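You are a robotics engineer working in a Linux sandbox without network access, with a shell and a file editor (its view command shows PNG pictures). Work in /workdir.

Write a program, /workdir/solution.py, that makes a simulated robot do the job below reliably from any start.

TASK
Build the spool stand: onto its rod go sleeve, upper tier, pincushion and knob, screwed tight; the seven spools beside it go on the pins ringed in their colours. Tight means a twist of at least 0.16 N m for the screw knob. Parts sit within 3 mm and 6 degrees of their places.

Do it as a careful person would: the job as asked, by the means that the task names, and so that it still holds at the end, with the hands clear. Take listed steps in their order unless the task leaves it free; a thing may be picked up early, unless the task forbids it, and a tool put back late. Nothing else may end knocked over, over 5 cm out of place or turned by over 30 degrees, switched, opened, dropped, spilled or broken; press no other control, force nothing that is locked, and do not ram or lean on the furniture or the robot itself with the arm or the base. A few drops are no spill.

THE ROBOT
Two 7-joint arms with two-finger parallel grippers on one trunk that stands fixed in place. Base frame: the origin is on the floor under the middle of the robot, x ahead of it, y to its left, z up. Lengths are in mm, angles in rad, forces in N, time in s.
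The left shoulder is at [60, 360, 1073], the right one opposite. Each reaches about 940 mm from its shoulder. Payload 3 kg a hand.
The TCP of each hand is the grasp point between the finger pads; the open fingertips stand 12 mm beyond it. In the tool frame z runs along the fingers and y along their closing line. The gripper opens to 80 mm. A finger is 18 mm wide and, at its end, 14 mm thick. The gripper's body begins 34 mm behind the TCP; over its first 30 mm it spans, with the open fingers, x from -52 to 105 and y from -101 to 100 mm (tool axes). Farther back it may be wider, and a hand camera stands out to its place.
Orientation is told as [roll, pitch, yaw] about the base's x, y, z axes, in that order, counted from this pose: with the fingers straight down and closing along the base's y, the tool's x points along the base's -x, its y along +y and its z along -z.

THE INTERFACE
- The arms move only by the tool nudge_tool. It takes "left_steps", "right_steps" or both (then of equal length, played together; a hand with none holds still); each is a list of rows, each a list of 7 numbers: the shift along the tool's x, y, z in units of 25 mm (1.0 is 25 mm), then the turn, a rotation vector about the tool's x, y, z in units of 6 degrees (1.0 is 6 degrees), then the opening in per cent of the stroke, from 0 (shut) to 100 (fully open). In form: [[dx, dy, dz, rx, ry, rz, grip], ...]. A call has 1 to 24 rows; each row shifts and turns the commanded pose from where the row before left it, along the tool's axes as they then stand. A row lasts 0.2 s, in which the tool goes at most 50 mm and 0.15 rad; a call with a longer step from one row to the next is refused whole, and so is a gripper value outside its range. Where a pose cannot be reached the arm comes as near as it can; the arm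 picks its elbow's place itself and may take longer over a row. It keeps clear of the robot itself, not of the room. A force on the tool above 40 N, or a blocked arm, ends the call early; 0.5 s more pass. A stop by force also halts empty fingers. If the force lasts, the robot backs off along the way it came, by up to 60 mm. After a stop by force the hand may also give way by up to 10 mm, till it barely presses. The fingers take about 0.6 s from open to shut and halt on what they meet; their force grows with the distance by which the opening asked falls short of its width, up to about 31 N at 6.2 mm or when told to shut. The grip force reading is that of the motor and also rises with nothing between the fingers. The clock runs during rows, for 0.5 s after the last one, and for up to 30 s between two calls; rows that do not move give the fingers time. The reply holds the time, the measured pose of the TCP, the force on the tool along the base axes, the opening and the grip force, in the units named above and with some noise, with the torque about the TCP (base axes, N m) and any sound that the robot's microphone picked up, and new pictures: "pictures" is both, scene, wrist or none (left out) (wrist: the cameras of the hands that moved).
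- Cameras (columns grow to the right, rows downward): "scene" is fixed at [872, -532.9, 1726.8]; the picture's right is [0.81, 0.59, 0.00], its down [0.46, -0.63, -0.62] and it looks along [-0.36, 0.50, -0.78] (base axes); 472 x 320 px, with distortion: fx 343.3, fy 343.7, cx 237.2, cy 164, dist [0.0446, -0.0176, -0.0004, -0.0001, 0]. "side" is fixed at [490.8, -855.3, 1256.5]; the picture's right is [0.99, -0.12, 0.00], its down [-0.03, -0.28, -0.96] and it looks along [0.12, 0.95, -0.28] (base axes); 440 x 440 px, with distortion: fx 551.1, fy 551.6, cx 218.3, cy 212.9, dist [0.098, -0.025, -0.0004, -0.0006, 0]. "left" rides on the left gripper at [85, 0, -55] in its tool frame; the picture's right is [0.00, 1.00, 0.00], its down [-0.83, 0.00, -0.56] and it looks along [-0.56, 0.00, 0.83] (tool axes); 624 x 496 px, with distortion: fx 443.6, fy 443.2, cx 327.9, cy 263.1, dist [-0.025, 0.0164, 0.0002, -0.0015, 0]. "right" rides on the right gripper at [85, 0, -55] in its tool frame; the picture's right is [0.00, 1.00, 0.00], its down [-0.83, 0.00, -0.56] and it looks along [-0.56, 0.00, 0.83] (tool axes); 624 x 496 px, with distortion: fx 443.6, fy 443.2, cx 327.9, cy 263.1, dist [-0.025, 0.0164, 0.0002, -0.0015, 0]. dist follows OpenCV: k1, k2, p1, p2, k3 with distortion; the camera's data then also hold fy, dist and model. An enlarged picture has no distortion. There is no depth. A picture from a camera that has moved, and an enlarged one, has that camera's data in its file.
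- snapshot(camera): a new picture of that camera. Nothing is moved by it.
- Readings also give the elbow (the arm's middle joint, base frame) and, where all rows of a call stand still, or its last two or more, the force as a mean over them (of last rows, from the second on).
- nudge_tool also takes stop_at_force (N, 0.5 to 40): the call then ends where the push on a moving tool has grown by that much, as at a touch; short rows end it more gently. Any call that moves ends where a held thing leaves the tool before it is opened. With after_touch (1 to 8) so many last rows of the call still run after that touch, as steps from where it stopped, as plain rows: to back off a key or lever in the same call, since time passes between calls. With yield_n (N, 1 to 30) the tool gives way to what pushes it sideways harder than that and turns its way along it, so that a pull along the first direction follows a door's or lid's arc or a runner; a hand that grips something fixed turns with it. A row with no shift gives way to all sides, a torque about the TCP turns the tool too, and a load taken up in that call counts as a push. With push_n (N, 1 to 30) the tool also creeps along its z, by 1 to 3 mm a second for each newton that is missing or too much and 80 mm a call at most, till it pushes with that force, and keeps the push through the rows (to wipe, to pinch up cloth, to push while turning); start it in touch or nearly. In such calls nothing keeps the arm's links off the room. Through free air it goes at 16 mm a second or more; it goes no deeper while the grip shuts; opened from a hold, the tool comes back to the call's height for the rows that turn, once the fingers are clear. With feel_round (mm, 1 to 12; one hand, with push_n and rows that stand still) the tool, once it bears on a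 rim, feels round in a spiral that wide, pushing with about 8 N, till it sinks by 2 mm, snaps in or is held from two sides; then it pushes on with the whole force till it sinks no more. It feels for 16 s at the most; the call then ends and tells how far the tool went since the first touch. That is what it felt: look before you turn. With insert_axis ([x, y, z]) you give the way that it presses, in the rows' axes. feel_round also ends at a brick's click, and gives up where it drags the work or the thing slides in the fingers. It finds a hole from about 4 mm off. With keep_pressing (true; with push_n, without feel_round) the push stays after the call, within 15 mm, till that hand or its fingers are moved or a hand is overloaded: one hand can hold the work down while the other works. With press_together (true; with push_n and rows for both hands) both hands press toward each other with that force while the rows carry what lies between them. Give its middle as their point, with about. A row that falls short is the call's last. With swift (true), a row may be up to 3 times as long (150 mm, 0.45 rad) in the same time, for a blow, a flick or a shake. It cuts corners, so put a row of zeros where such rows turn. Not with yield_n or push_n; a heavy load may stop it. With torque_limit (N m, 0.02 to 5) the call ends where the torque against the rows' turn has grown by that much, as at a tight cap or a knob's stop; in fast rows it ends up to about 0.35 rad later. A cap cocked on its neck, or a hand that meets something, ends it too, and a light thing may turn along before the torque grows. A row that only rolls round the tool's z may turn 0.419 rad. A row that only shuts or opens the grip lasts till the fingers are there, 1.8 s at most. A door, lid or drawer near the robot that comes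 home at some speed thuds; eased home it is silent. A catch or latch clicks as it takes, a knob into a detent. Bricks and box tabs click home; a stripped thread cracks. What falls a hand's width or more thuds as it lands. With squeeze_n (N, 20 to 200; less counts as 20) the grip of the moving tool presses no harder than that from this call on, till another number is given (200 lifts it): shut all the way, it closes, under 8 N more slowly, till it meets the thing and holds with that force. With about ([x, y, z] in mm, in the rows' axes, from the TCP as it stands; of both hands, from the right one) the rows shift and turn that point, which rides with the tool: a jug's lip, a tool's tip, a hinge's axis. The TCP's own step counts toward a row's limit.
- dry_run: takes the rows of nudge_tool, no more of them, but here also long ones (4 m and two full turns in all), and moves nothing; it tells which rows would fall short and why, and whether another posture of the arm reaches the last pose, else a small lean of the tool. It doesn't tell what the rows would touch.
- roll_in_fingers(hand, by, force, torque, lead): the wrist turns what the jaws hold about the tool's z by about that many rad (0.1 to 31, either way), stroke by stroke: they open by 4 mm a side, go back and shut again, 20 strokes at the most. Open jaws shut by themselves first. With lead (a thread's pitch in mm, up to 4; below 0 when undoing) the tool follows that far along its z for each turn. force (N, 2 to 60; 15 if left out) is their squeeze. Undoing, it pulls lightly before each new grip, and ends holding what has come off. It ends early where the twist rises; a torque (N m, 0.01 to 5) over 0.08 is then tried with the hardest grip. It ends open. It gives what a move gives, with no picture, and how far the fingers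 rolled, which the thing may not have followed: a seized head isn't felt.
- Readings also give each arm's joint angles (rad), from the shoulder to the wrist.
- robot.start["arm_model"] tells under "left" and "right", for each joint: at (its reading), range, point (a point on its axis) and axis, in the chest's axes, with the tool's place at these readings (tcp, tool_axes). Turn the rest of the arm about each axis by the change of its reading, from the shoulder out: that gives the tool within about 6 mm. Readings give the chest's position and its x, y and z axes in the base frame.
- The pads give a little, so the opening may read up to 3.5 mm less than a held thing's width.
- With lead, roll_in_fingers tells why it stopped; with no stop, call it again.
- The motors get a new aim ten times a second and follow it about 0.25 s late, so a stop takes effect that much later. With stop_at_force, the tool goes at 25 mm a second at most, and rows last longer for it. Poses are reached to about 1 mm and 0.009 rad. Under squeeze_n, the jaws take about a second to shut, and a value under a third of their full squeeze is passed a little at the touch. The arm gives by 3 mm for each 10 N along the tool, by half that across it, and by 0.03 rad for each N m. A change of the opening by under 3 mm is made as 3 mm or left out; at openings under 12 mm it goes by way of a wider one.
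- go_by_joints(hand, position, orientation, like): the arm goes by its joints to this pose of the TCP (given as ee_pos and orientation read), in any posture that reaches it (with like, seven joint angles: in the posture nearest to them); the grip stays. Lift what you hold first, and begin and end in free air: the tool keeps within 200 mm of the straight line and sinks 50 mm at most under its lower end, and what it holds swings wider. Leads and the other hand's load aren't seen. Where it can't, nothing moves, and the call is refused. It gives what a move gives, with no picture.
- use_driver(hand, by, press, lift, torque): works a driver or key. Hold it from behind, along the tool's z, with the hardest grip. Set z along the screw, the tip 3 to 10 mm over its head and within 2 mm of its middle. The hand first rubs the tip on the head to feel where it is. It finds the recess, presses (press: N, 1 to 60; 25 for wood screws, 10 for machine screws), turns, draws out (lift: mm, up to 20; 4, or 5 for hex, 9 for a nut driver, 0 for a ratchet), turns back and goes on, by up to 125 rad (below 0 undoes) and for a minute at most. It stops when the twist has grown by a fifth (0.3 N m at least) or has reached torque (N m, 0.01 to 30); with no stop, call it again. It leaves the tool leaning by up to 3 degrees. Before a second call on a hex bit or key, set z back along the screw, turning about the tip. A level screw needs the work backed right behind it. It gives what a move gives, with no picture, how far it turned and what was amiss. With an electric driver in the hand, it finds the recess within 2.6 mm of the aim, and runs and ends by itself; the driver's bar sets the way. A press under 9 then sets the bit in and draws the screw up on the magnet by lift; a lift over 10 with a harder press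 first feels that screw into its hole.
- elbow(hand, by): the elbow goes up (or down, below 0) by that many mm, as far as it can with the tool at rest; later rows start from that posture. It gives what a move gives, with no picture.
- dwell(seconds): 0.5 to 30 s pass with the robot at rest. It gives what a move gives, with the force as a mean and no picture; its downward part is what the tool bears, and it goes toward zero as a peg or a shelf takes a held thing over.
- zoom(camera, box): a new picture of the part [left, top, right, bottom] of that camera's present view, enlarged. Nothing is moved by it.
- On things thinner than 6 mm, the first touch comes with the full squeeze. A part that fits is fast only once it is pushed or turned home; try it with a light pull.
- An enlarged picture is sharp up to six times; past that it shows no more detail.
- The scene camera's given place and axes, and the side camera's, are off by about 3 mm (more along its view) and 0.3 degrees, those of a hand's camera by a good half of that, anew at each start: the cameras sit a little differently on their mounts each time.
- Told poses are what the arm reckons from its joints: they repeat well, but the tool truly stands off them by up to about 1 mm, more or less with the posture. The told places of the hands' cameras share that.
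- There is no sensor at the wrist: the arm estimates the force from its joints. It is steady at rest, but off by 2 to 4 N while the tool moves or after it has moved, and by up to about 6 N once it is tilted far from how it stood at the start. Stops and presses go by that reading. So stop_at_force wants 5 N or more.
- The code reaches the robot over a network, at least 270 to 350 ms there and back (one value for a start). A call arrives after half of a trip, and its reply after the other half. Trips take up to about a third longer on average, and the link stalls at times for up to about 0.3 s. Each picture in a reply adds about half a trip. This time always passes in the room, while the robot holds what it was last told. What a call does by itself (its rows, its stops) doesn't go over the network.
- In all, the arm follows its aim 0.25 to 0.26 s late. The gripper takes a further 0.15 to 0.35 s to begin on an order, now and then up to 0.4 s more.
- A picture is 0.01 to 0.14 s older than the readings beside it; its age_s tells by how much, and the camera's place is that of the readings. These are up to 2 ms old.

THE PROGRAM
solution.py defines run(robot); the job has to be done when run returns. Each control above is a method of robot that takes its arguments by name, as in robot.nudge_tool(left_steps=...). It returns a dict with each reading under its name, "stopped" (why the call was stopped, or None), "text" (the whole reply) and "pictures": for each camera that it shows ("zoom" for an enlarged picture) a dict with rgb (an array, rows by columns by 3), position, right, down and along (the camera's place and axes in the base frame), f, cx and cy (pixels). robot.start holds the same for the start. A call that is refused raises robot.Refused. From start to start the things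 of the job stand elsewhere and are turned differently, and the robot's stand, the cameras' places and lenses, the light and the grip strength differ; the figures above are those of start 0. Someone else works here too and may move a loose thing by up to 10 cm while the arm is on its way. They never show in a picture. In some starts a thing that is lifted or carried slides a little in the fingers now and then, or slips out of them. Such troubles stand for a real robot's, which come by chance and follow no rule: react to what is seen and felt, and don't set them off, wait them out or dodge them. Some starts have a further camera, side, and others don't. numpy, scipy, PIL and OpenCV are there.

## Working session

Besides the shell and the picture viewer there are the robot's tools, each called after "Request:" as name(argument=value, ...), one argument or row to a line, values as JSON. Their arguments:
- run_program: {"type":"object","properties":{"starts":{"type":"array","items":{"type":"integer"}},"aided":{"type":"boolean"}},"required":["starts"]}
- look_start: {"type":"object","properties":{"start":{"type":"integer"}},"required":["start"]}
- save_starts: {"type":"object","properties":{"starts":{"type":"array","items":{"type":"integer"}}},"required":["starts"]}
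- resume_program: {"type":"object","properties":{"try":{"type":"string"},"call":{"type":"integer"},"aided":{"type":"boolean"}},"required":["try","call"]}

Start 0 reads:
time_s: 0.0
left_ee_pos: [539.2, 184.7, 1175.3]
left_orientation: [0.0, 0.0, 0.0]
left_contact_force: [0.0, 0.0, 0.0]
left_ft_torque: [0.0, 0.0, 0.0]
left_opening: 79.9
left_grip_force: 0.1
left_joint angles: [0.218, -0.166, 0.122, 1.988, 0.021, 1.319, 0.333]
left_elbow: [86.0, 343.9, 1398.0]
right_ee_pos: [499.2, -191.3, 1225.0]
right_orientation: [0.0, 0.0, 0.0]
right_contact_force: [0.0, 0.0, 0.0]
right_ft_torque: [0.0, 0.0, 0.0]
right_opening: 79.9
right_grip_force: 0.0
right_joint angles: [0.161, -0.288, 0.176, 1.981, 0.051, 1.443, 0.323]
right_elbow: [46.0, -348.2, 1399.0]
chest position: [-0.0, 0.2, 1072.9]
chest axes: [[1.0, 0.0, 0.0], [0.0, 1.0, 0.0], [0.0, 0.0, 1.0]]
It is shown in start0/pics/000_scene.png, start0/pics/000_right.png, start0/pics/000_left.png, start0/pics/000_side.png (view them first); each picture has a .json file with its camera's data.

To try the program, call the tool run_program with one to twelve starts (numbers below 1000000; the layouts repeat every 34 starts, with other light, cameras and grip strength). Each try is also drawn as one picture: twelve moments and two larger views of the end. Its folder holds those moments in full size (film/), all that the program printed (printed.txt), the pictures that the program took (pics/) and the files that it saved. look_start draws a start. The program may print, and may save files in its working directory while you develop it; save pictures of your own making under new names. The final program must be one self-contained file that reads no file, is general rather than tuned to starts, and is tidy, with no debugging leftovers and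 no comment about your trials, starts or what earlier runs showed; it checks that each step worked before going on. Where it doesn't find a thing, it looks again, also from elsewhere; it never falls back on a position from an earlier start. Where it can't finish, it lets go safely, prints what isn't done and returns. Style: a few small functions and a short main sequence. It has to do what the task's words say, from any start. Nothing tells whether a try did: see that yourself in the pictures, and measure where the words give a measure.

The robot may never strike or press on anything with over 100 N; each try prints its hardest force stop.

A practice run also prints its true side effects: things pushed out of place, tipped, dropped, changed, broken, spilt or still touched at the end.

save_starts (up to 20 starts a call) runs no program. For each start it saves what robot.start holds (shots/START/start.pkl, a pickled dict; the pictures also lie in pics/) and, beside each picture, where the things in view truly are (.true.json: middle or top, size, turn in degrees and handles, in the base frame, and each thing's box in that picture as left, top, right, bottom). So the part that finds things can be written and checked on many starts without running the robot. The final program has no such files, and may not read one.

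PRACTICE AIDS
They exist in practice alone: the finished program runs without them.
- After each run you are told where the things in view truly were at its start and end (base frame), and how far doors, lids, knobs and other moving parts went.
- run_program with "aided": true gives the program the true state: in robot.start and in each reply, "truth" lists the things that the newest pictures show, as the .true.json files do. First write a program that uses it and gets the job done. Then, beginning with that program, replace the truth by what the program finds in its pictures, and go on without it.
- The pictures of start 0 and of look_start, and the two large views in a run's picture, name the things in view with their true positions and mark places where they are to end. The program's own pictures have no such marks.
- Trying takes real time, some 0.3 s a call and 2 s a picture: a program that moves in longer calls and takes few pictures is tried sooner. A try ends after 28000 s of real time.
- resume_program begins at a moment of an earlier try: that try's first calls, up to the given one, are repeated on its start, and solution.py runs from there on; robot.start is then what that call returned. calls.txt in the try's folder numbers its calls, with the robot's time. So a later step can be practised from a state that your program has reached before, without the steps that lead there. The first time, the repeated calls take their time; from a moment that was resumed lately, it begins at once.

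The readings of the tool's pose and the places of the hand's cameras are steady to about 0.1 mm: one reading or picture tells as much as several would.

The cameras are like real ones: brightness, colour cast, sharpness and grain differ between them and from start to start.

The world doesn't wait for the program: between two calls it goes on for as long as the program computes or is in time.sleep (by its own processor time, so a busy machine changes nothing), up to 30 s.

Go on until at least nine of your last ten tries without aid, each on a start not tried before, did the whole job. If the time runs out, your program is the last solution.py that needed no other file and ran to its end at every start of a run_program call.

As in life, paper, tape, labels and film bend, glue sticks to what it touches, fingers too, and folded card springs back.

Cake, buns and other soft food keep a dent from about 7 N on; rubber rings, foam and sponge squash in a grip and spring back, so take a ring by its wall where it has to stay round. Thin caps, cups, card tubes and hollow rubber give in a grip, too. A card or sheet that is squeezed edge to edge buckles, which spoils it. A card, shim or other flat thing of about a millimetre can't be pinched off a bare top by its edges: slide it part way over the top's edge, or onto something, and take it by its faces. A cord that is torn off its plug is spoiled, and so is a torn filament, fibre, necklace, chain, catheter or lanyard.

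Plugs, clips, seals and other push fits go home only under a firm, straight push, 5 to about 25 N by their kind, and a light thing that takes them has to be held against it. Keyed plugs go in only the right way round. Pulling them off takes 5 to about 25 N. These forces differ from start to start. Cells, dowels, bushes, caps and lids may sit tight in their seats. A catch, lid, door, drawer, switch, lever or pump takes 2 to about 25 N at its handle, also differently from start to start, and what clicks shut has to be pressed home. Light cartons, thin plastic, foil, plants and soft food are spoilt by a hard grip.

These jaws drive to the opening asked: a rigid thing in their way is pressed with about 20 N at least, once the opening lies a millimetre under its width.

```bash
cd /workdir; ls -laR . | head -50; cat start0/pics/*.json; nproc; free -g; python3 -V; pip list 2>/dev/null | head -50
```

```text
.:
total 16
drwxr-xr-x  4 agent agent 4096 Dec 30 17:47 .
drwxr-xr-x 22 root  root  4096 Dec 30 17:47 ..
drwxr-xr-x  2 agent agent 4096 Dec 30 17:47 pics
drwxr-xr-x  3 agent agent 4096 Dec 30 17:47 start0

./pics:
total 8
drwxr-xr-x 2 agent agent 4096 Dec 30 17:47 .
drwxr-xr-x 4 agent agent 4096 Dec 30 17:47 ..

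./start0:
total 12
drwxr-xr-x 3 agent agent 4096 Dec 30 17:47 .
drwxr-xr-x 4 agent agent 4096 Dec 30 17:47 ..
drwxr-xr-x 2 agent agent 4096 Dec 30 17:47 pics

./start0/pics:
total 1420
drwxr-xr-x 2 agent agent   4096 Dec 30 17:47 .
drwxr-xr-x 3 agent agent   4096 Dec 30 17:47 ..
-rw-r--r-- 1 agent agent    272 Jan  1  1970 000_left.json
-rw-r--r-- 1 agent agent 449259 Jan  1  1970 000_left.png
-rw-r--r-- 1 agent agent    274 Jan  1  1970 000_right.json
-rw-r--r-- 1 agent agent 399136 Jan  1  1970 000_right.png
-rw-r--r-- 1 agent agent    275 Jan  1  1970 000_scene.json
-rw-r--r-- 1 agent agent 269976 Jan  1  1970 000_scene.png
-rw-r--r-- 1 agent agent    275 Jan  1  1970 000_side.json
-rw-r--r-- 1 agent agent 303959 Jan  1  1970 000_side.png
{"position": [454.9, 185.4, 1229.6], "right": [0.0004, 1.0, -0.0008], "down": [0.8265, 0.0002, 0.5631], "along": [0.5631, -0.0009, -0.8265], "f": 443.6, "cx": 327.9, "cy": 263.1, "fy": 443.2, "dist": [-0.025, 0.0164, 0.0002, -0.0015, 0], "model": "radial", "age_s": 0.046}{"position": [413.4, -190.7, 1280.1], "right": [-0.0005, 1.0, -0.0006], "down": [0.8264, 0.0007, 0.5632], "along": [0.5632, -0.0002, -0.8264], "f": 443.6, "cx": 327.9, "cy": 263.1, "fy": 443.2, "dist": [-0.025, 0.0164, 0.0002, -0.0015, 0], "model": "radial", "age_s": 0.046}{"position": [872.0, -532.9, 1726.8], "right": [0.8094, 0.5873, 0.0], "down": [0.4604, -0.6345, -0.6208], "along": [-0.3646, 0.5025, -0.784], "f": 343.3, "cx": 237.2, "cy": 164.0, "fy": 343.7, "dist": [0.0446, -0.0176, -0.0004, -0.0001, 0], "model": "radial", "age_s": 0.057}{"position": [490.8, -855.3, 1256.5], "right": [0.9924, -0.1234, 0.0], "down": [-0.0345, -0.2776, -0.9601], "along": [0.1185, 0.9527, -0.2798], "f": 551.1, "cx": 218.3, "cy": 212.9, "fy": 551.6, "dist": [0.098, -0.025, -0.0004,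 -0.0006, 0], "model": "radial", "age_s": 0.098}2
               total        used        free      shared  buff/cache   available
Mem:               3           0           3           0           0           3
Swap:              0           0           0
Python 3.13.15
```

View /workdir/start0/pics/000_scene.png

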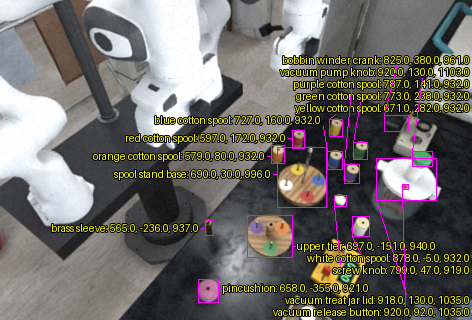

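View /workdir/start0/pics/000_right.png

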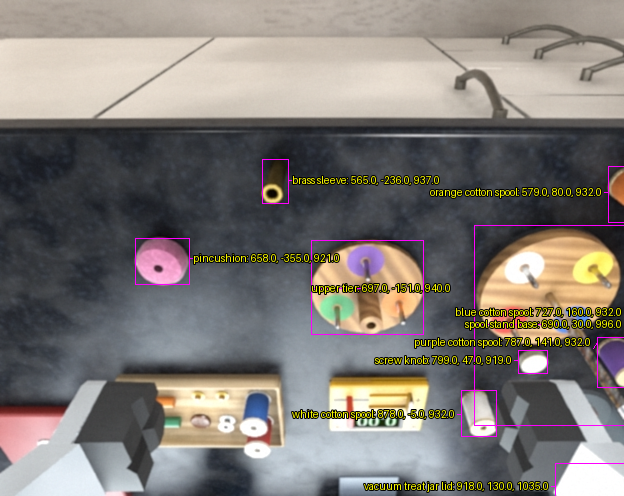

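View /workdir/start0/pics/000_left.png

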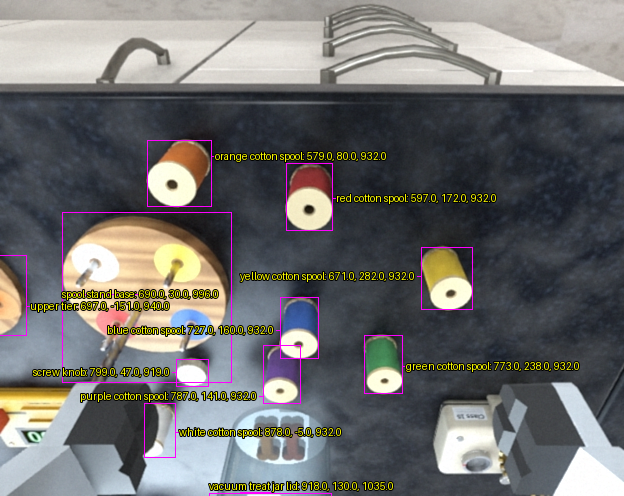

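View /workdir/start0/pics/000_side.png

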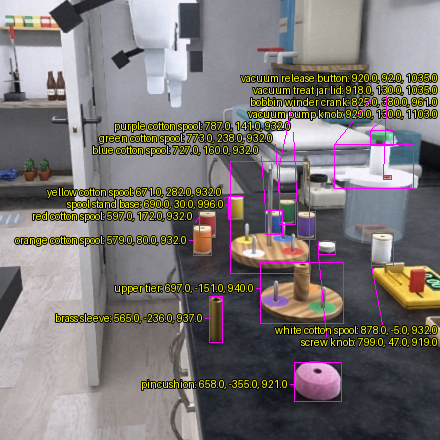

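Request:
save_starts(
  starts=[0,1,2,3,4,5,6,7,8,9,10,11,12,13,14,15,16,17,18,19],
)

```text
shots/0: start.pkl, pics/000_scene.true.json, pics/000_right.true.json, pics/000_left.true.json, pics/000_side.true.json
shots/1: start.pkl, pics/000_scene.true.json, pics/000_right.true.json, pics/000_left.true.json, pics/000_side.true.json
shots/2: start.pkl, pics/000_scene.true.json, pics/000_right.true.json, pics/000_left.true.json, pics/000_side.true.json
shots/3: start.pkl, pics/000_scene.true.json, pics/000_right.true.json, pics/000_left.true.json, pics/000_side.true.json
shots/4: start.pkl, pics/000_scene.true.json, pics/000_right.true.json, pics/000_left.true.json, pics/000_side.true.json
shots/5: start.pkl, pics/000_scene.true.json, pics/000_right.true.json, pics/000_left.true.json, pics/000_side.true.json
shots/6: start.pkl, pics/000_scene.true.json, pics/000_right.true.json, pics/000_left.true.json, pics/000_side.true.json
shots/7: start.pkl, pics/000_scene.true.json, pics/000_right.true.json, pics/000_left.true.json, pics/000_side.true.json
shots/8: start.pkl, pics/000_scene.true.json, pics/000_right.true.json, pics/000_left.true.json, pics/000_side.true.json
shots/9: start.pkl, pics/000_scene.true.json, pics/000_right.true.json, pics/000_left.true.json, pics/000_side.true.json
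shots/10: start.pkl, pics/000_scene.true.json, pics/000_right.true.json, pics/000_left.true.json, pics/000_side.true.json
shots/11: start.pkl, pics/000_scene.true.json, pics/000_right.true.json, pics/000_left.true.json, pics/000_side.true.json
shots/12: start.pkl, pics/000_scene.true.json, pics/000_right.true.json, pics/000_left.true.json, pics/000_side.true.json
shots/13: start.pkl, pics/000_scene.true.json, pics/000_right.true.json, pics/000_left.true.json, pics/000_side.true.json
shots/14: start.pkl, pics/000_scene.true.json, pics/000_right.true.json, pics/000_left.true.json, pics/000_side.true.json
shots/15: start.pkl, pics/000_scene.true.json, pics/000_right.true.json, pics/000_left.true.json, pics/000_side.true.json
shots/16: start.pkl, pics/000_scene.true.json, pics/000_right.true.json, pics/000_left.true.json, pics/000_side.true.json
shots/17: start.pkl, pics/000_scene.true.json, pics/000_right.true.json, pics/000_left.true.json, pics/000_side.true.json
shots/18: start.pkl, pics/000_scene.true.json, pics/000_right.true.json, pics/000_left.true.json, pics/000_side.true.json
shots/19: start.pkl, pics/000_scene.true.json, pics/000_right.true.json, pics/000_left.true.json, pics/000_side.true.json
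```

```bash
cd /workdir; ls -R shots | head -40; python3 -c "
import numpy, scipy, cv2, PIL; print(numpy.__version__, scipy.__version__, cv2.__version__, PIL.__version__)"; python3 -c "import matplotlib; print(matplotlib.__version__)"; python3 -c "import torch"; python3 -c "import sklearn"; python3 -c "import numba"; which gcc g++
```

```text
shots:
0
1
10
11
12
13
14
15
16
17
18
19
2
3
4
5
6
7
8
9

shots/0:
pics
start.pkl

shots/0/pics:
000_left.json
000_left.png
000_left.true.json
000_right.json
000_right.png
000_right.true.json
000_scene.json
000_scene.png
000_scene.true.json
000_side.json
000_side.png
000_side.true.json

2.3.5 1.16.1 4.12.0 12.3.0Traceback (most recent call last):
  File "<string>", line 1, in <module>
    import matplotlib; print(matplotlib.__version__)
    ^^^^^^^^^^^^^^^^^
ModuleNotFoundError: No module named 'matplotlib'
Traceback (most recent call last):
  File "<string>", line 1, in <module>
    import torch
ModuleNotFoundError: No module named 'torch'
Traceback (most recent call last):
  File "<string>", line 1, in <module>
    import sklearn
ModuleNotFoundError: No module named 'sklearn'
Traceback (most recent call last):
  File "<string>", line 1, in <module>
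    import numba
ModuleNotFoundError: No module named 'numba'
which: no gcc in (/usr/local/sbin:/usr/local/bin:/usr/sbin:/usr/bin:/sbin:/bin)
which: no g++ in (/usr/local/sbin:/usr/local/bin:/usr/sbin:/usr/bin:/sbin:/bin)
```

Request:
save_starts(
  starts=[20,21,22,23,24,25,26,27,28,29,30,31,32,33,34,35,36,37,38,39],
)

```text
shots/20: start.pkl, pics/000_scene.true.json, pics/000_right.true.json, pics/000_left.true.json, pics/000_side.true.json
shots/21: start.pkl, pics/000_scene.true.json, pics/000_right.true.json, pics/000_left.true.json, pics/000_side.true.json
shots/22: start.pkl, pics/000_scene.true.json, pics/000_right.true.json, pics/000_left.true.json, pics/000_side.true.json
shots/23: start.pkl, pics/000_scene.true.json, pics/000_right.true.json, pics/000_left.true.json, pics/000_side.true.json
shots/24: start.pkl, pics/000_scene.true.json, pics/000_right.true.json, pics/000_left.true.json, pics/000_side.true.json
shots/25: start.pkl, pics/000_scene.true.json, pics/000_right.true.json, pics/000_left.true.json, pics/000_side.true.json
shots/26: start.pkl, pics/000_scene.true.json, pics/000_right.true.json, pics/000_left.true.json, pics/000_side.true.json
shots/27: start.pkl, pics/000_scene.true.json, pics/000_right.true.json, pics/000_left.true.json, pics/000_side.true.json
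shots/28: start.pkl, pics/000_scene.true.json, pics/000_right.true.json, pics/000_left.true.json, pics/000_side.true.json
shots/29: start.pkl, pics/000_scene.true.json, pics/000_right.true.json, pics/000_left.true.json, pics/000_side.true.json
shots/30: start.pkl, pics/000_scene.true.json, pics/000_right.true.json, pics/000_left.true.json, pics/000_side.true.json
shots/31: start.pkl, pics/000_scene.true.json, pics/000_right.true.json, pics/000_left.true.json, pics/000_side.true.json
shots/32: start.pkl, pics/000_scene.true.json, pics/000_right.true.json, pics/000_left.true.json, pics/000_side.true.json
shots/33: start.pkl, pics/000_scene.true.json, pics/000_right.true.json, pics/000_left.true.json, pics/000_side.true.json
shots/34: start.pkl, pics/000_scene.true.json, pics/000_right.true.json, pics/000_left.true.json, pics/000_side.true.json
shots/35: start.pkl, pics/000_scene.true.json, pics/000_right.true.json, pics/000_left.true.json, pics/000_side.true.json
shots/36: start.pkl, pics/000_scene.true.json, pics/000_right.true.json, pics/000_left.true.json, pics/000_side.true.json
shots/37: start.pkl, pics/000_scene.true.json, pics/000_right.true.json, pics/000_left.true.json, pics/000_side.true.json
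shots/38: start.pkl, pics/000_scene.true.json, pics/000_right.true.json, pics/000_left.true.json, pics/000_side.true.json
shots/39: start.pkl, pics/000_scene.true.json, pics/000_right.true.json, pics/000_left.true.json, pics/000_side.true.json
```

```bash
cd /workdir; cat shots/0/pics/000_scene.true.json; echo; python3 -c "
import pickle
d=pickle.load(open('shots/0/start.pkl','rb'))
for k,v in d.items():
    if k=='pictures':
        for c,p in v.items(): print(c,{a:(b if a!='rgb' else b.shape) for a,b in p.items()})
    else: print(k,repr(v))
"
```

```text
{"time_s": 0.0, "things": [{"name": "spool stand base", "centre": [690.0, 30.0, 996.0], "size": [136.0, 136.0, 172.0], "yaw": -90.0, "tilt": 0, "foot_top_z": [910.0, 1082.0], "box": [277, 147, 326, 207]}, {"name": "brass sleeve", "centre": [565.0, -236.0, 937.0], "size": [16.0, 15.0, 54.0], "yaw": -67.0, "tilt": 0, "foot_top_z": [910.0, 964.0], "box": [205, 220, 213, 235]}, {"name": "upper tier", "centre": [697.0, -151.0, 940.0], "size": [116.0, 116.0, 60.0], "yaw": -145.0, "tilt": 0, "foot_top_z": [910.0, 970.0], "box": [247, 215, 292, 257]}, {"name": "pincushion", "centre": [658.0, -355.0, 921.0], "size": [47.0, 47.0, 22.0], "yaw": -8.0, "tilt": 0, "foot_top_z": [910.0, 932.0], "box": [198, 279, 218, 302]}, {"name": "red cotton spool", "centre": [597.0, 172.0, 932.0], "size": [32.0, 30.0, 45.0], "yaw": -151.0, "tilt": 0, "foot_top_z": [910.0, 955.0], "box": [292, 130, 304, 148]}, {"name": "blue cotton spool", "centre": [727.0, 160.0, 932.0], "size": [32.0, 30.0, 45.0], "yaw": -106.0, "tilt": 0, "foot_top_z": [910.0, 955.0], "box": [327, 151, 342, 169]}, {"name": "yellow cotton spool", "centre": [671.0, 282.0, 932.0], "size": [32.0, 30.0, 45.0], "yaw": -108.0, "tilt": 0, "foot_top_z": [910.0, 955.0], "box": [329, 119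, 342, 136]}, {"name": "white cotton spool", "centre": [878.0, -5.0, 932.0], "size": [32.0, 30.0, 45.0], "yaw": 139.0, "tilt": 0, "foot_top_z": [910.0, 955.0], "box": [352, 216, 369, 236]}, {"name": "green cotton spool", "centre": [773.0, 238.0, 932.0], "size": [32.0, 30.0, 45.0], "yaw": 57.0, "tilt": 0, "foot_top_z": [910.0, 955.0], "box": [353, 142, 367, 159]}, {"name": "orange cotton spool", "centre": [579.0, 80.0, 932.0], "size": [32.0, 30.0, 45.0], "yaw": -56.0, "tilt": 0, "foot_top_z": [910.0, 955.0], "box": [271, 145, 284, 163]}, {"name": "purple cotton spool", "centre": [787.0, 141.0, 932.0], "size": [32.0, 30.0, 45.0], "yaw": 72.0, "tilt": 0, "foot_top_z": [910.0, 955.0], "box": [344, 164, 359, 183]}, {"name": "screw knob", "centre": [799.0, 47.0, 919.0], "size": [30.0, 30.0, 19.0], "yaw": 61.0, "tilt": 0, "foot_top_z": [910.0, 929.0], "box": [334, 195, 346, 206]}, {"name": "vacuum pump knob", "centre": [920.0, 130.0, 1103.0], "handles": [[920.0, 130.0, 1105.0]], "moves": "slides", "axis": [0.0, 0.0, 1.0], "now": -0.0, "shut_open": [0.0, 42.0], "box": [412, 151, 432, 166]}, {"name": "bobbin winder crank", "centre": [825.0, 380.0, 961.0], "handles": [[811.0, 380.0, 945.0]], "moves": "turns", "axis": [1.0, 0.0, 0.0], "pivot": [845.0, 380.0, 990.0], "now": 0.0, "shut_open": [0.0, 360.0], "box": [384, 115, 408, 131]}, {"name": "vacuum treat jar lid", "centre": [918.0, 130.0, 1035.0], "handles": [[848.0, 130.0, 1026.0]], "moves": "turns", "axis": [0.0, 1.0, 0.0], "pivot": [986.0, 130.0, 1026.0], "now": -0.0, "shut_open": [0.0, 100.0], "box": [376, 158, 436, 200]}, {"name": "vacuum release button", "centre": [920.0, 92.0, 1035.0], "handles": [[920.0, 92.0, 1037.0]], "moves": "slides", "axis": [0.0, 0.0, -1.0], "now": -0.0, "shut_open": [0.0, 3.0], "box": [402, 184, 408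, 189]}]}
stopped None
text 'time_s: 0.0\nleft_ee_pos: [539.2, 184.7, 1175.3]\nleft_orientation: [0.0, 0.0, 0.0]\nleft_contact_force: [0.0, 0.0, 0.0]\nleft_ft_torque: [0.0, 0.0, 0.0]\nleft_opening: 79.9\nleft_grip_force: 0.1\nleft_joint angles: [0.218, -0.166, 0.122, 1.988, 0.021, 1.319, 0.333]\nleft_elbow: [86.0, 343.9, 1398.0]\nright_ee_pos: [499.2, -191.3, 1225.0]\nright_orientation: [0.0, 0.0, 0.0]\nright_contact_force: [0.0, 0.0, 0.0]\nright_ft_torque: [0.0, 0.0, 0.0]\nright_opening: 79.9\nright_grip_force: 0.0\nright_joint angles: [0.161, -0.288, 0.176, 1.981, 0.051, 1.443, 0.323]\nright_elbow: [46.0, -348.2, 1399.0]\nchest position: [-0.0, 0.2, 1072.9]\nchest axes: [[1.0, 0.0, 0.0], [0.0, 1.0, 0.0], [0.0, 0.0, 1.0]]'
time_s 0.0
left_ee_pos [539.2, 184.7, 1175.3]
left_orientation [0.0, 0.0, 0.0]
left_contact_force [0.0, 0.0, 0.0]
left_ft_torque [0.0, 0.0, 0.0]
left_opening 79.9
left_grip_force 0.1
left_joint angles [0.218, -0.166, 0.122, 1.988, 0.021, 1.319, 0.333]
left_elbow [86.0, 343.9, 1398.0]
right_ee_pos [499.2, -191.3, 1225.0]
right_orientation [0.0, 0.0, 0.0]
right_contact_force [0.0, 0.0, 0.0]
right_ft_torque [0.0, 0.0, 0.0]
right_opening 79.9
right_grip_force 0.0
right_joint angles [0.161, -0.288, 0.176, 1.981, 0.051, 1.443, 0.323]
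right_elbow [46.0, -348.2, 1399.0]
chest position [-0.0, 0.2, 1072.9]
chest axes [[1.0, 0.0, 0.0], [0.0, 1.0, 0.0], [0.0, 0.0, 1.0]]
scene {'position': array([ 872. , -532.9, 1726.8]), 'right': array([0.8094, 0.5873, 0.    ]), 'down': array([ 0.4604, -0.6345, -0.6208]), 'along': array([-0.3646,  0.5025, -0.784 ]), 'f': 343.3, 'cx': 237.2, 'cy': 164.0, 'fy': 343.7, 'dist': array([ 0.0446, -0.0176, -0.0004, -0.0001,  0.    ]), 'model': 'radial', 'age_s': 0.057, 'rgb': (320, 472, 3)}
right {'position': array([ 413.4, -190.7, 1280.1]), 'right': array([-5.e-04,  1.e+00, -6.e-04]), 'down': array([8.264e-01, 7.000e-04, 5.632e-01]), 'along': array([ 5.632e-01, -2.000e-04, -8.264e-01]), 'f': 443.6, 'cx': 327.9, 'cy': 263.1, 'fy': 443.2, 'dist': array([-0.025 ,  0.0164,  0.0002, -0.0015,  0.    ]), 'model': 'radial', 'age_s': 0.046, 'rgb': (496, 624, 3)}
left {'position': array([ 454.9,  185.4, 1229.6]), 'right': array([ 4.e-04,  1.e+00, -8.e-04]), 'down': array([8.265e-01, 2.000e-04, 5.631e-01]), 'along': array([ 0.5631, -0.0009, -0.8265]), 'f': 443.6, 'cx': 327.9, 'cy': 263.1, 'fy': 443.2, 'dist': array([-0.025 ,  0.0164,  0.0002, -0.0015,  0.    ]), 'model': 'radial', 'age_s': 0.046, 'rgb': (496, 624, 3)}
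side {'position': array([ 490.8, -855.3, 1256.5]), 'right': array([ 0.9924, -0.1234,  0.    ]), 'down': array([-0.0345, -0.2776, -0.9601]), 'along': array([ 0.1185,  0.9527, -0.2798]), 'f': 551.1, 'cx': 218.3, 'cy': 212.9, 'fy': 551.6, 'dist': array([ 0.098 , -0.025 , -0.0004, -0.0006,  0.    ]), 'model': 'radial', 'age_s': 0.098, 'rgb': (440, 440, 3)}
arm_model {'left': {'at': [0.21904, -0.16546, 0.12182, 1.98723, 0.02112, 1.31877, 0.33371], 'range': [[-2.86234, 2.86234], [-1.72788, 1.72788], [-2.86234, 2.86234], [0.10472, 3.03687], [-2.86234, 2.86234], [-0.57596, 3.12414], [-3.64774, 2.07694]], 'point': [[60.0, 360.0, 0.0], [60.0, 360.0, 0.0], [9.2, 371.3, 311.7], [85.9, 344.0, 325.2], [456.0, 213.7, 309.3], [456.0, 213.7, 309.3], [539.2, 184.8, 202.3]], 'axis': [[0.0, 0.0, -1.0], [0.2173, 0.9761, 0.0], [0.1608, -0.0358, -0.9863], [0.3327, 0.9428, 0.02], [-0.9149, 0.3175, 0.2494], [0.3278, 0.9448, -0.0004], [0.0001, 0.0003, 1.0]], 'slides': [False, False, False, False, False, False, False], 'tcp': [539.2, 184.8, 102.3], 'tool_axes': [[-1.0, 0.0002, 0.0001], [0.0002, 1.0, -0.0003], [-0.0001, -0.0003, -1.0]]}, 'right': {'at': [0.16074, -0.28746, 0.17628, 1.98147, 0.05027, 1.44374, 0.32323], 'range': [[-2.86234, 2.86234], [-1.72788, 1.72788], [-2.86234, 2.86234], [0.10472, 3.03687], [-2.86234, 2.86234], [-0.57596, 3.12414], [-3.64774, 2.07694]], 'point': [[60.0, -360.0, 0.0], [60.0, -360.0, 0.0], [-28.5, -374.3, 303.0], [46.1, -347.6, 326.1], [415.8, -219.2, 359.1], [415.8, -219.2, 359.1], [499.2, -191.2, 252.1]], 'axis': [[0.0, 0.0, 1.0], [-0.1601, 0.9871, 0.0], [-0.2799, -0.0454, 0.9589], [-0.3237, 0.9449, -0.0497], [0.9404, 0.3155, -0.1269], [-0.3181, 0.9481, 0.0], [-0.0002, 0.0, -1.0]], 'slides': [False, False, False, False, False, False, False], 'tcp': [499.2, -191.2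, 152.1], 'tool_axes': [[-1.0, -0.0004, 0.0002], [-0.0004, 1.0, 0.0], [-0.0002, 0.0, -1.0]]}}
```

```bash
cd /workdir; cat > common.py <<'EOF'
import json, pickle, glob, numpy as np, cv2
def truth(s):
    T={}
    for f in sorted(glob.glob(f'/workdir/shots/{s}/pics/*.true.json')):
        for t in json.load(open(f))['things']:
            T.setdefault(t['name'],t)
    return T
def start(s):
    return pickle.load(open(f'/workdir/shots/{s}/start.pkl','rb'))
def save(name,rgb):
    cv2.imwrite(name,np.ascontiguousarray(rgb[...,::-1]))
EOF
python3 -c "
from common import *
for s in range(40):
    T=truth(s); d=start(s)
    print(s, d['left_ee_pos'], d['right_ee_pos'], d['chest position'], list(d['pictures']), d['pictures']['left']['rgb'].shape, d['pictures']['left']['f'])
    print('   ', '; '.join('%s %d,%d'%(n.replace(' cotton spool','').replace('spool stand ',''),*t['centre'][:2]) + (' y%d z%s'%(t['yaw'],t['foot_top_z']) if 'base' in n else '') for n,t in T.items() if 'size' in t))
"
```

```text
0 [539.2, 184.7, 1175.3] [499.2, -191.3, 1225.0] [-0.0, 0.2, 1072.9] ['scene', 'right', 'left', 'side'] (496, 624, 3) 443.6
    base 690,30 y-90 z[910.0, 1082.0]; brass sleeve 565,-236; upper tier 697,-151; pincushion 658,-355; red 597,172; blue 727,160; yellow 671,282; white 878,-5; green 773,238; orange 579,80; purple 787,141; screw knob 799,47
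1 [598.3, 212.0, 1251.3] [500.0, -310.3, 1186.7] [-0.0, -0.1, 1073.1] ['scene', 'right', 'left', 'side'] (496, 624, 3) 443.6
    base 690,-70 y-90 z[910.0, 1082.0]; brass sleeve 821,-27; upper tier 755,-243; pincushion 589,-214; red 599,85; blue 738,40; yellow 563,182; white 775,135; green 772,219; orange 583,-129; purple 713,112; screw knob 643,-392
2 [556.1, 156.9, 1242.8] [455.5, -259.9, 1231.3] [0.1, -0.0, 1073.1] ['scene', 'right', 'left', 'side'] (496, 624, 3) 443.6
    base 642,-70 y83 z[910.0, 1082.0]; brass sleeve 868,-73; upper tier 610,-246; pincushion 690,-438; red 633,185; blue 714,50; yellow 657,314; white 828,6; green 650,253; orange 694,107; purple 834,134; screw knob 794,-235
3 [638.1, 219.6, 1229.9] [531.9, -335.6, 1186.3] [0.3, -0.1, 1072.9] ['scene', 'right', 'left', 'side'] (496, 624, 3) 443.6
    base 606,-73 y-11 z[910.0, 1082.0]; brass sleeve 676,-219; upper tier 721,-364; pincushion 604,-343; red 584,136; blue 677,48; yellow 565,190; white 805,127; green 667,209; orange 600,58; purple 796,67; screw knob 765,-78
4 [501.3, 211.8, 1226.9] [598.0, -220.1, 1191.5] [0.0, -0.0, 1073.0] ['scene', 'right', 'left', 'side'] (496, 624, 3) 443.6
    base 724,31 y-121 z[910.0, 1082.0]; brass sleeve 585,-164; upper tier 715,-135; pincushion 655,-268; red 584,209; blue 674,167; yellow 640,302; white 788,194; green 739,400; orange 588,36; purple 662,233; screw knob 591,-314; thread reel 870,-280; press stud 865,-325; cell tester 880,-130
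5 [521.6, 236.0, 1208.6] [543.0, -259.2, 1251.8] [0.1, 0.2, 1073.1] ['scene', 'right', 'left', 'side'] (496, 624, 3) 443.6
    base 777,-75 y178 z[910.0, 1082.0]; brass sleeve 663,-85; upper tier 623,-224; pincushion 745,-249; red 635,11; blue 807,35; yellow 629,256; white 756,101; green 812,160; orange 574,-10; purple 654,74; screw knob 602,-127
6 [494.8, 141.8, 1263.0] [624.2, -272.8, 1191.5] [0.0, 0.0, 1073.1] ['scene', 'right', 'left', 'side'] (496, 624, 3) 443.6
    base 725,-118 y89 z[910.0, 1082.0]; brass sleeve 595,-268; upper tier 693,-268; pincushion 547,-16; red 665,111; blue 774,-15; yellow 633,58; white 865,-101; green 749,133; orange 591,-122; purple 713,15; screw knob 629,-423; thread reel 870,-380; cell tester 880,-230; press stud 865,-425
7 [498.3, 329.7, 1174.8] [564.0, -120.0, 1214.5] [-0.1, 0.0, 1073.1] ['scene', 'right', 'left', 'side'] (496, 624, 3) 443.6
    base 663,26 y-160 z[910.0, 1082.0]; brass sleeve 768,-256; upper tier 715,-135; pincushion 598,-142; red 566,148; blue 672,152; yellow 606,343; white 743,183; green 576,395; orange 591,235; purple 678,230; screw knob 645,-251; cell tester 880,-130; thread reel 870,-280
8 [615.5, 311.1, 1169.8] [536.7, -256.7, 1238.6] [-0.1, -0.2, 1072.9] ['scene', 'right', 'left', 'side'] (496, 624, 3) 443.6
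    base 643,-47 y-88 z[910.0, 1082.0]; brass sleeve 723,-341; upper tier 745,-223; pincushion 590,-167; red 605,105; blue 665,58; yellow 651,185; white 800,143; green 717,250; orange 595,55; purple 717,76; screw knob 631,-313
9 [460.9, 149.9, 1255.1] [480.9, -290.5, 1235.8] [-0.1, 0.0, 1073.0] ['scene', 'right', 'left', 'side'] (496, 624, 3) 443.6
    base 803,-115 y-160 z[910.0, 1082.0]; brass sleeve 633,-423; upper tier 791,-308; pincushion 639,-232; red 642,-8; blue 711,6; yellow 639,175; white 830,61; green 677,106; orange 632,-68; purple 740,86; screw knob 669,-348
10 [468.3, 257.3, 1224.2] [528.3, -193.6, 1181.6] [-0.1, 0.0, 1073.0] ['scene', 'right', 'left', 'side'] (496, 624, 3) 443.6
    base 707,38 y-85 z[910.0, 1082.0]; brass sleeve 603,37; upper tier 649,-139; pincushion 667,-266; red 652,262; blue 823,135; yellow 579,291; white 922,233; green 682,352; orange 638,150; purple 796,258; screw knob 562,90; thread reel 870,-280; cell tester 880,-130; press stud 865,-325
11 [498.3, 210.0, 1230.8] [580.0, -223.7, 1205.2] [0.1, 0.2, 1073.0] ['scene', 'right', 'left', 'side'] (496, 624, 3) 443.6
    base 672,-46 y114 z[910.0, 1082.0]; brass sleeve 828,-27; upper tier 777,-231; pincushion 669,-346; red 685,249; blue 764,145; yellow 615,215; white 851,165; green 790,329; orange 653,133; purple 773,214; screw knob 622,-183; thread reel 920,-330
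12 [499.8, 216.7, 1189.7] [530.2, -215.8, 1223.3] [-0.0, 0.0, 1073.0] ['scene', 'right', 'left', 'side'] (496, 624, 3) 443.6
    base 644,28 y-155 z[910.0, 1082.0]; brass sleeve 621,-133; upper tier 727,-179; pincushion 609,-201; red 648,280; blue 710,166; yellow 587,224; white 788,145; green 781,265; orange 619,168; purple 663,220; screw knob 844,3; thread reel 870,-280
13 [590.5, 174.1, 1263.4] [443.9, -323.7, 1160.7] [-0.0, -0.2, 1072.9] ['scene', 'right', 'left', 'side'] (496, 624, 3) 443.6
    base 712,-193 y83 z[910.0, 1082.0]; brass sleeve 653,-345; upper tier 703,-458; pincushion 572,-193; red 569,14; blue 727,-83; yellow 577,153; white 767,38; green 686,154; orange 668,-44; purple 695,24; screw knob 574,-264
14 [496.4, 301.5, 1205.2] [587.3, -208.0, 1160.6] [-0.0, 0.0, 1073.0] ['scene', 'right', 'left', 'side'] (496, 624, 3) 443.6
    base 779,-12 y-1 z[910.0, 1082.0]; brass sleeve 659,-292; upper tier 776,-258; pincushion 663,-161; red 636,183; blue 659,4; yellow 641,318; white 789,113; green 700,202; orange 716,108; purple 826,219; screw knob 765,-126; thread reel 920,-330; cell tester 930,-180; press stud 915,-375
15 [586.5, 249.1, 1171.7] [530.5, -222.3, 1177.9] [0.1, -0.1, 1073.0] ['scene', 'right', 'left', 'side'] (496, 624, 3) 443.6
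    base 638,-146 y91 z[910.0, 1082.0]; brass sleeve 627,-267; upper tier 731,-294; pincushion 787,-88; red 609,72; blue 713,-27; yellow 584,181; white 785,26; green 790,94; orange 645,-19; purple 738,84; screw knob 691,-439
16 [497.8, 255.1, 1222.8] [585.3, -182.4, 1185.0] [-0.1, 0.0, 1072.8] ['scene', 'right', 'left', 'side'] (496, 624, 3) 443.6
    base 750,-34 y-87 z[910.0, 1082.0]; brass sleeve 725,-375; upper tier 771,-208; pincushion 629,-158; red 703,189; blue 766,134; yellow 767,187; white 834,241; green 816,355; orange 633,66; purple 726,260; screw knob 895,-67; cell tester 930,-180; thread reel 920,-330
17 [509.8, 135.8, 1186.2] [502.2, -252.0, 1263.7] [0.1, -0.0, 1073.0] ['scene', 'right', 'left', 'side'] (496, 624, 3) 443.6
    base 667,-54 y-83 z[910.0, 1082.0]; brass sleeve 791,-367; upper tier 734,-210; pincushion 673,-430; red 601,116; blue 783,17; yellow 553,240; white 781,137; green 724,252; orange 551,27; purple 673,148; screw knob 595,-200
18 [579.3, 248.5, 1186.7] [568.6, -311.3, 1244.2] [-0.1, -0.0, 1073.2] ['scene', 'right', 'left', 'side'] (496, 624, 3) 443.6
    base 745,-84 y-178 z[910.0, 1082.0]; brass sleeve 665,-336; upper tier 782,-284; pincushion 654,-263; red 689,161; blue 833,31; yellow 604,196; white 800,164; green 711,304; orange 663,36; purple 717,104; screw knob 647,-188
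19 [522.4, 292.5, 1233.5] [557.4, -212.7, 1207.2] [-0.0, 0.0, 1073.1] ['scene', 'right', 'left', 'side'] (496, 624, 3) 443.6
    base 733,23 y-89 z[910.0, 1082.0]; brass sleeve 861,-30; upper tier 741,-128; pincushion 647,-260; red 658,237; blue 716,155; yellow 602,211; white 808,157; green 832,240; orange 612,148; purple 722,250; screw knob 641,-102
20 [535.3, 176.4, 1217.2] [481.7, -222.9, 1209.3] [-0.0, 0.1, 1073.0] ['scene', 'right', 'left', 'side'] (496, 624, 3) 443.6
    base 725,-122 y-2 z[910.0, 1082.0]; brass sleeve 864,-186; upper tier 746,-272; pincushion 627,-295; red 637,82; blue 852,-129; yellow 800,244; white 801,88; green 908,95; orange 654,12; purple 742,32; screw knob 731,-395
21 [438.2, 490.6, 1252.6] [404.2, 72.8, 1263.5] [0.1, 0.1, 1073.0] ['scene', 'right', 'left', 'side'] (496, 624, 3) 443.6
    base 504,408 y125 z[910.0, 1082.0]; brass sleeve 409,476; upper tier 639,313; pincushion 698,171; red 383,513; blue 575,593; yellow 304,528; white 512,579; green 252,691; orange 339,468; purple 407,611; screw knob 713,395; vacuum treat jar 634,677
22 [586.8, 171.4, 1170.6] [605.5, -284.8, 1220.9] [0.1, 0.2, 1072.9] ['scene', 'right', 'left', 'side'] (496, 624, 3) 443.6
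    base 780,-133 y-171 z[910.0, 1082.0]; brass sleeve 676,-331; upper tier 765,-285; pincushion 639,-161; red 645,56; blue 642,-86; yellow 619,188; white 740,10; green 878,113; orange 680,-15; purple 769,94; screw knob 770,-433
23 [535.2, 268.9, 1239.8] [571.6, -169.0, 1160.5] [0.1, -0.1, 1072.9] ['scene', 'right', 'left', 'side'] (496, 624, 3) 443.6
    base 640,20 y26 z[910.0, 1082.0]; brass sleeve 598,154; upper tier 733,-166; pincushion 593,-226; red 656,271; blue 781,173; yellow 682,410; white 703,159; green 826,270; orange 549,224; purple 754,256; screw knob 605,-144; thread reel 870,-280; cell tester 880,-130; press stud 865,-325
24 [567.1, 314.7, 1235.0] [654.7, -206.1, 1232.3] [0.0, -0.1, 1073.0] ['scene', 'right', 'left', 'side'] (496, 624, 3) 443.6
    base 764,14 y96 z[910.0, 1082.0]; brass sleeve 583,-115; upper tier 726,-184; pincushion 642,-57; red 589,198; blue 625,24; yellow 665,361; white 775,255; green 704,210; orange 566,28; purple 719,130; screw knob 602,-294; thread reel 870,-330; cell tester 880,-180
25 [609.3, 260.6, 1241.5] [486.2, -232.1, 1200.9] [-0.0, 0.0, 1073.1] ['scene', 'right', 'left', 'side'] (496, 624, 3) 443.6
    base 673,-74 y179 z[910.0, 1082.0]; brass sleeve 772,63; upper tier 700,-319; pincushion 690,-193; red 576,110; blue 719,94; yellow 677,302; white 781,126; green 623,227; orange 588,34; purple 654,46; screw knob 580,-288
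26 [543.5, 154.2, 1260.3] [593.8, -220.0, 1189.6] [-0.1, 0.0, 1073.0] ['scene', 'right', 'left', 'side'] (496, 624, 3) 443.6
    base 687,-8 y-8 z[910.0, 1082.0]; brass sleeve 828,30; upper tier 727,-169; pincushion 750,-298; red 589,131; blue 744,109; yellow 592,219; white 780,194; green 580,277; orange 574,17; purple 708,184; screw knob 624,-229; thread reel 870,-330; cell tester 880,-180; press stud 865,-375
27 [651.6, 231.4, 1233.2] [606.2, -336.3, 1227.2] [0.0, -0.0, 1073.1] ['scene', 'right', 'left', 'side'] (496, 624, 3) 443.6
    base 753,-125 y-104 z[910.0, 1082.0]; brass sleeve 618,-203; upper tier 712,-292; pincushion 713,-435; red 607,136; blue 871,-129; yellow 669,140; white 817,24; green 818,154; orange 632,58; purple 710,37; screw knob 621,-103
28 [608.6, 106.8, 1164.3] [583.0, -331.5, 1256.2] [-0.1, 0.1, 1073.1] ['scene', 'right', 'left', 'side'] (496, 624, 3) 443.6
    base 690,-120 y-90 z[910.0, 1082.0]; brass sleeve 586,-160; upper tier 723,-297; pincushion 760,-449; red 574,-30; blue 795,-69; yellow 685,49; white 807,55; green 670,148; orange 582,-103; purple 615,76; screw knob 816,-135
29 [473.5, 282.6, 1245.0] [620.1, -195.6, 1174.8] [0.0, 0.2, 1072.8] ['scene', 'right', 'left', 'side'] (496, 624, 3) 443.6
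    base 753,29 y-91 z[910.0, 1082.0]; brass sleeve 657,-38; upper tier 735,-243; pincushion 615,39; red 684,194; blue 693,137; yellow 752,251; white 764,160; green 818,241; orange 600,158; purple 676,277; screw knob 886,-34; thread reel 920,-280; cell tester 930,-130; press stud 915,-325
30 [483.4, 43.8, 1230.8] [475.1, -364.4, 1213.4] [-0.1, 0.3, 1073.1] ['scene', 'right', 'left', 'side'] (496, 624, 3) 443.6
    base 763,-215 y-11 z[910.0, 1082.0]; brass sleeve 676,-383; upper tier 791,-401; pincushion 670,-483; red 617,31; blue 798,-89; yellow 605,203; white 862,-96; green 709,174; orange 732,-97; purple 778,-2; screw knob 636,-222
31 [506.2, 186.6, 1179.0] [509.7, -292.4, 1229.5] [-0.0, -0.1, 1073.0] ['scene', 'right', 'left', 'side'] (496, 624, 3) 443.6
    base 792,-84 y160 z[910.0, 1082.0]; brass sleeve 698,-416; upper tier 746,-258; pincushion 630,-281; red 636,162; blue 768,66; yellow 743,267; white 789,134; green 846,204; orange 622,-110; purple 637,-1; screw knob 787,-358
32 [485.6, 227.2, 1186.4] [616.7, -296.6, 1224.2] [-0.1, -0.1, 1073.1] ['scene', 'right', 'left', 'side'] (496, 624, 3) 443.6
    base 794,80 y107 z[910.0, 1082.0]; brass sleeve 771,-88; upper tier 683,-111; pincushion 782,-246; red 610,264; blue 624,192; yellow 750,210; white 870,218; green 679,338; orange 644,64; purple 696,221; screw knob 716,-255; thread reel 920,-230; press stud 915,-305
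33 [482.7, 242.1, 1198.7] [555.4, -177.0, 1212.7] [0.3, 0.1, 1073.0] ['scene', 'right', 'left', 'side'] (496, 624, 3) 443.6
    base 729,-5 y-90 z[910.0, 1082.0]; brass sleeve 587,67; upper tier 707,-229; pincushion 585,-86; red 678,226; blue 735,97; yellow 582,194; white 697,159; green 606,327; orange 588,121; purple 645,136; screw knob 570,-254; cell tester 880,-180; thread reel 870,-330
34 [497.1, 260.8, 1232.2] [527.8, -168.7, 1155.1] [-0.0, 0.2, 1073.0] ['scene', 'right', 'left', 'side'] (496, 624, 3) 443.6
    base 690,30 y-90 z[910.0, 1082.0]; brass sleeve 565,-236; upper tier 697,-151; pincushion 658,-355; red 597,172; blue 727,160; yellow 671,282; white 878,-5; green 773,238; orange 579,80; purple 787,141; screw knob 799,47; thread reel 870,-280; cell tester 880,-130; press stud 865,-325
35 [509.7, 125.0, 1157.5] [582.5, -345.0, 1197.5] [0.2, 0.1, 1073.0] ['scene', 'right', 'left', 'side'] (496, 624, 3) 443.6
    base 690,-70 y-90 z[910.0, 1082.0]; brass sleeve 821,-27; upper tier 755,-243; pincushion 589,-214; red 599,85; blue 738,40; yellow 563,182; white 775,135; green 772,219; orange 583,-129; purple 713,112; screw knob 643,-392; thread reel 870,-380; press stud 865,-425
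36 [518.9, 161.6, 1229.4] [591.1, -308.3, 1265.2] [-0.0, 0.1, 1073.0] ['scene', 'right', 'left', 'side'] (496, 624, 3) 443.6
    base 642,-71 y83 z[910.0, 1082.0]; brass sleeve 868,-73; upper tier 610,-246; pincushion 690,-439; red 633,185; blue 714,49; yellow 657,314; white 828,5; green 650,253; orange 694,107; purple 834,134; screw knob 794,-235; thread reel 870,-380
37 [583.8, 163.6, 1214.8] [549.2, -280.1, 1195.9] [-0.0, -0.1, 1072.9] ['scene', 'right', 'left', 'side'] (496, 624, 3) 443.6
    base 606,-73 y-11 z[910.0, 1082.0]; brass sleeve 676,-219; upper tier 721,-364; pincushion 604,-343; red 584,136; blue 677,48; yellow 565,190; white 805,127; green 667,209; orange 600,58; purple 796,67; screw knob 765,-78
38 [563.6, 257.8, 1179.7] [601.7, -293.2, 1169.7] [-0.1, -0.2, 1072.9] ['scene', 'right', 'left', 'side'] (496, 624, 3) 443.6
    base 724,31 y-121 z[910.0, 1082.0]; brass sleeve 585,-164; upper tier 715,-135; pincushion 655,-268; red 584,209; blue 674,167; yellow 640,302; white 788,194; green 739,400; orange 588,36; purple 662,233; screw knob 591,-314; thread reel 870,-280; press stud 865,-325
39 [465.5, 221.1, 1204.7] [479.6, -222.4, 1221.9] [0.1, 0.0, 1073.1] ['scene', 'right', 'left', 'side'] (496, 624, 3) 443.6
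    base 777,-75 y178 z[910.0, 1082.0]; brass sleeve 663,-85; upper tier 623,-224; pincushion 745,-249; red 635,11; blue 807,35; yellow 629,256; white 756,101; green 812,160; orange 574,-10; purple 654,74; screw knob 602,-127
```

```bash
cd /workdir; mkdir -p v; cat > mont.py <<'EOF'
from common import *
import sys
def mont(ss,name):
    rows=[]
    for s in ss:
        d=start(s); P=d['pictures']
        ims=[]
        for c in ['right','left','scene']:
            im=P[c]['rgb'].copy()
            if c=='scene': im=cv2.resize(im,(732,496))
            cv2.putText(im,str(s),(5,25),0,0.9,(255,255,0),2)
            ims.append(im)
        rows.append(np.hstack(ims))
    save(name,np.vstack(rows))
if __name__=='__main__':
    mont([int(a) for a in sys.argv[2:]],sys.argv[1])
EOF
python3 mont.py v/m1.png 0 1 2; python3 mont.py v/m2.png 21 4 13;
```

```text
(no output)
```

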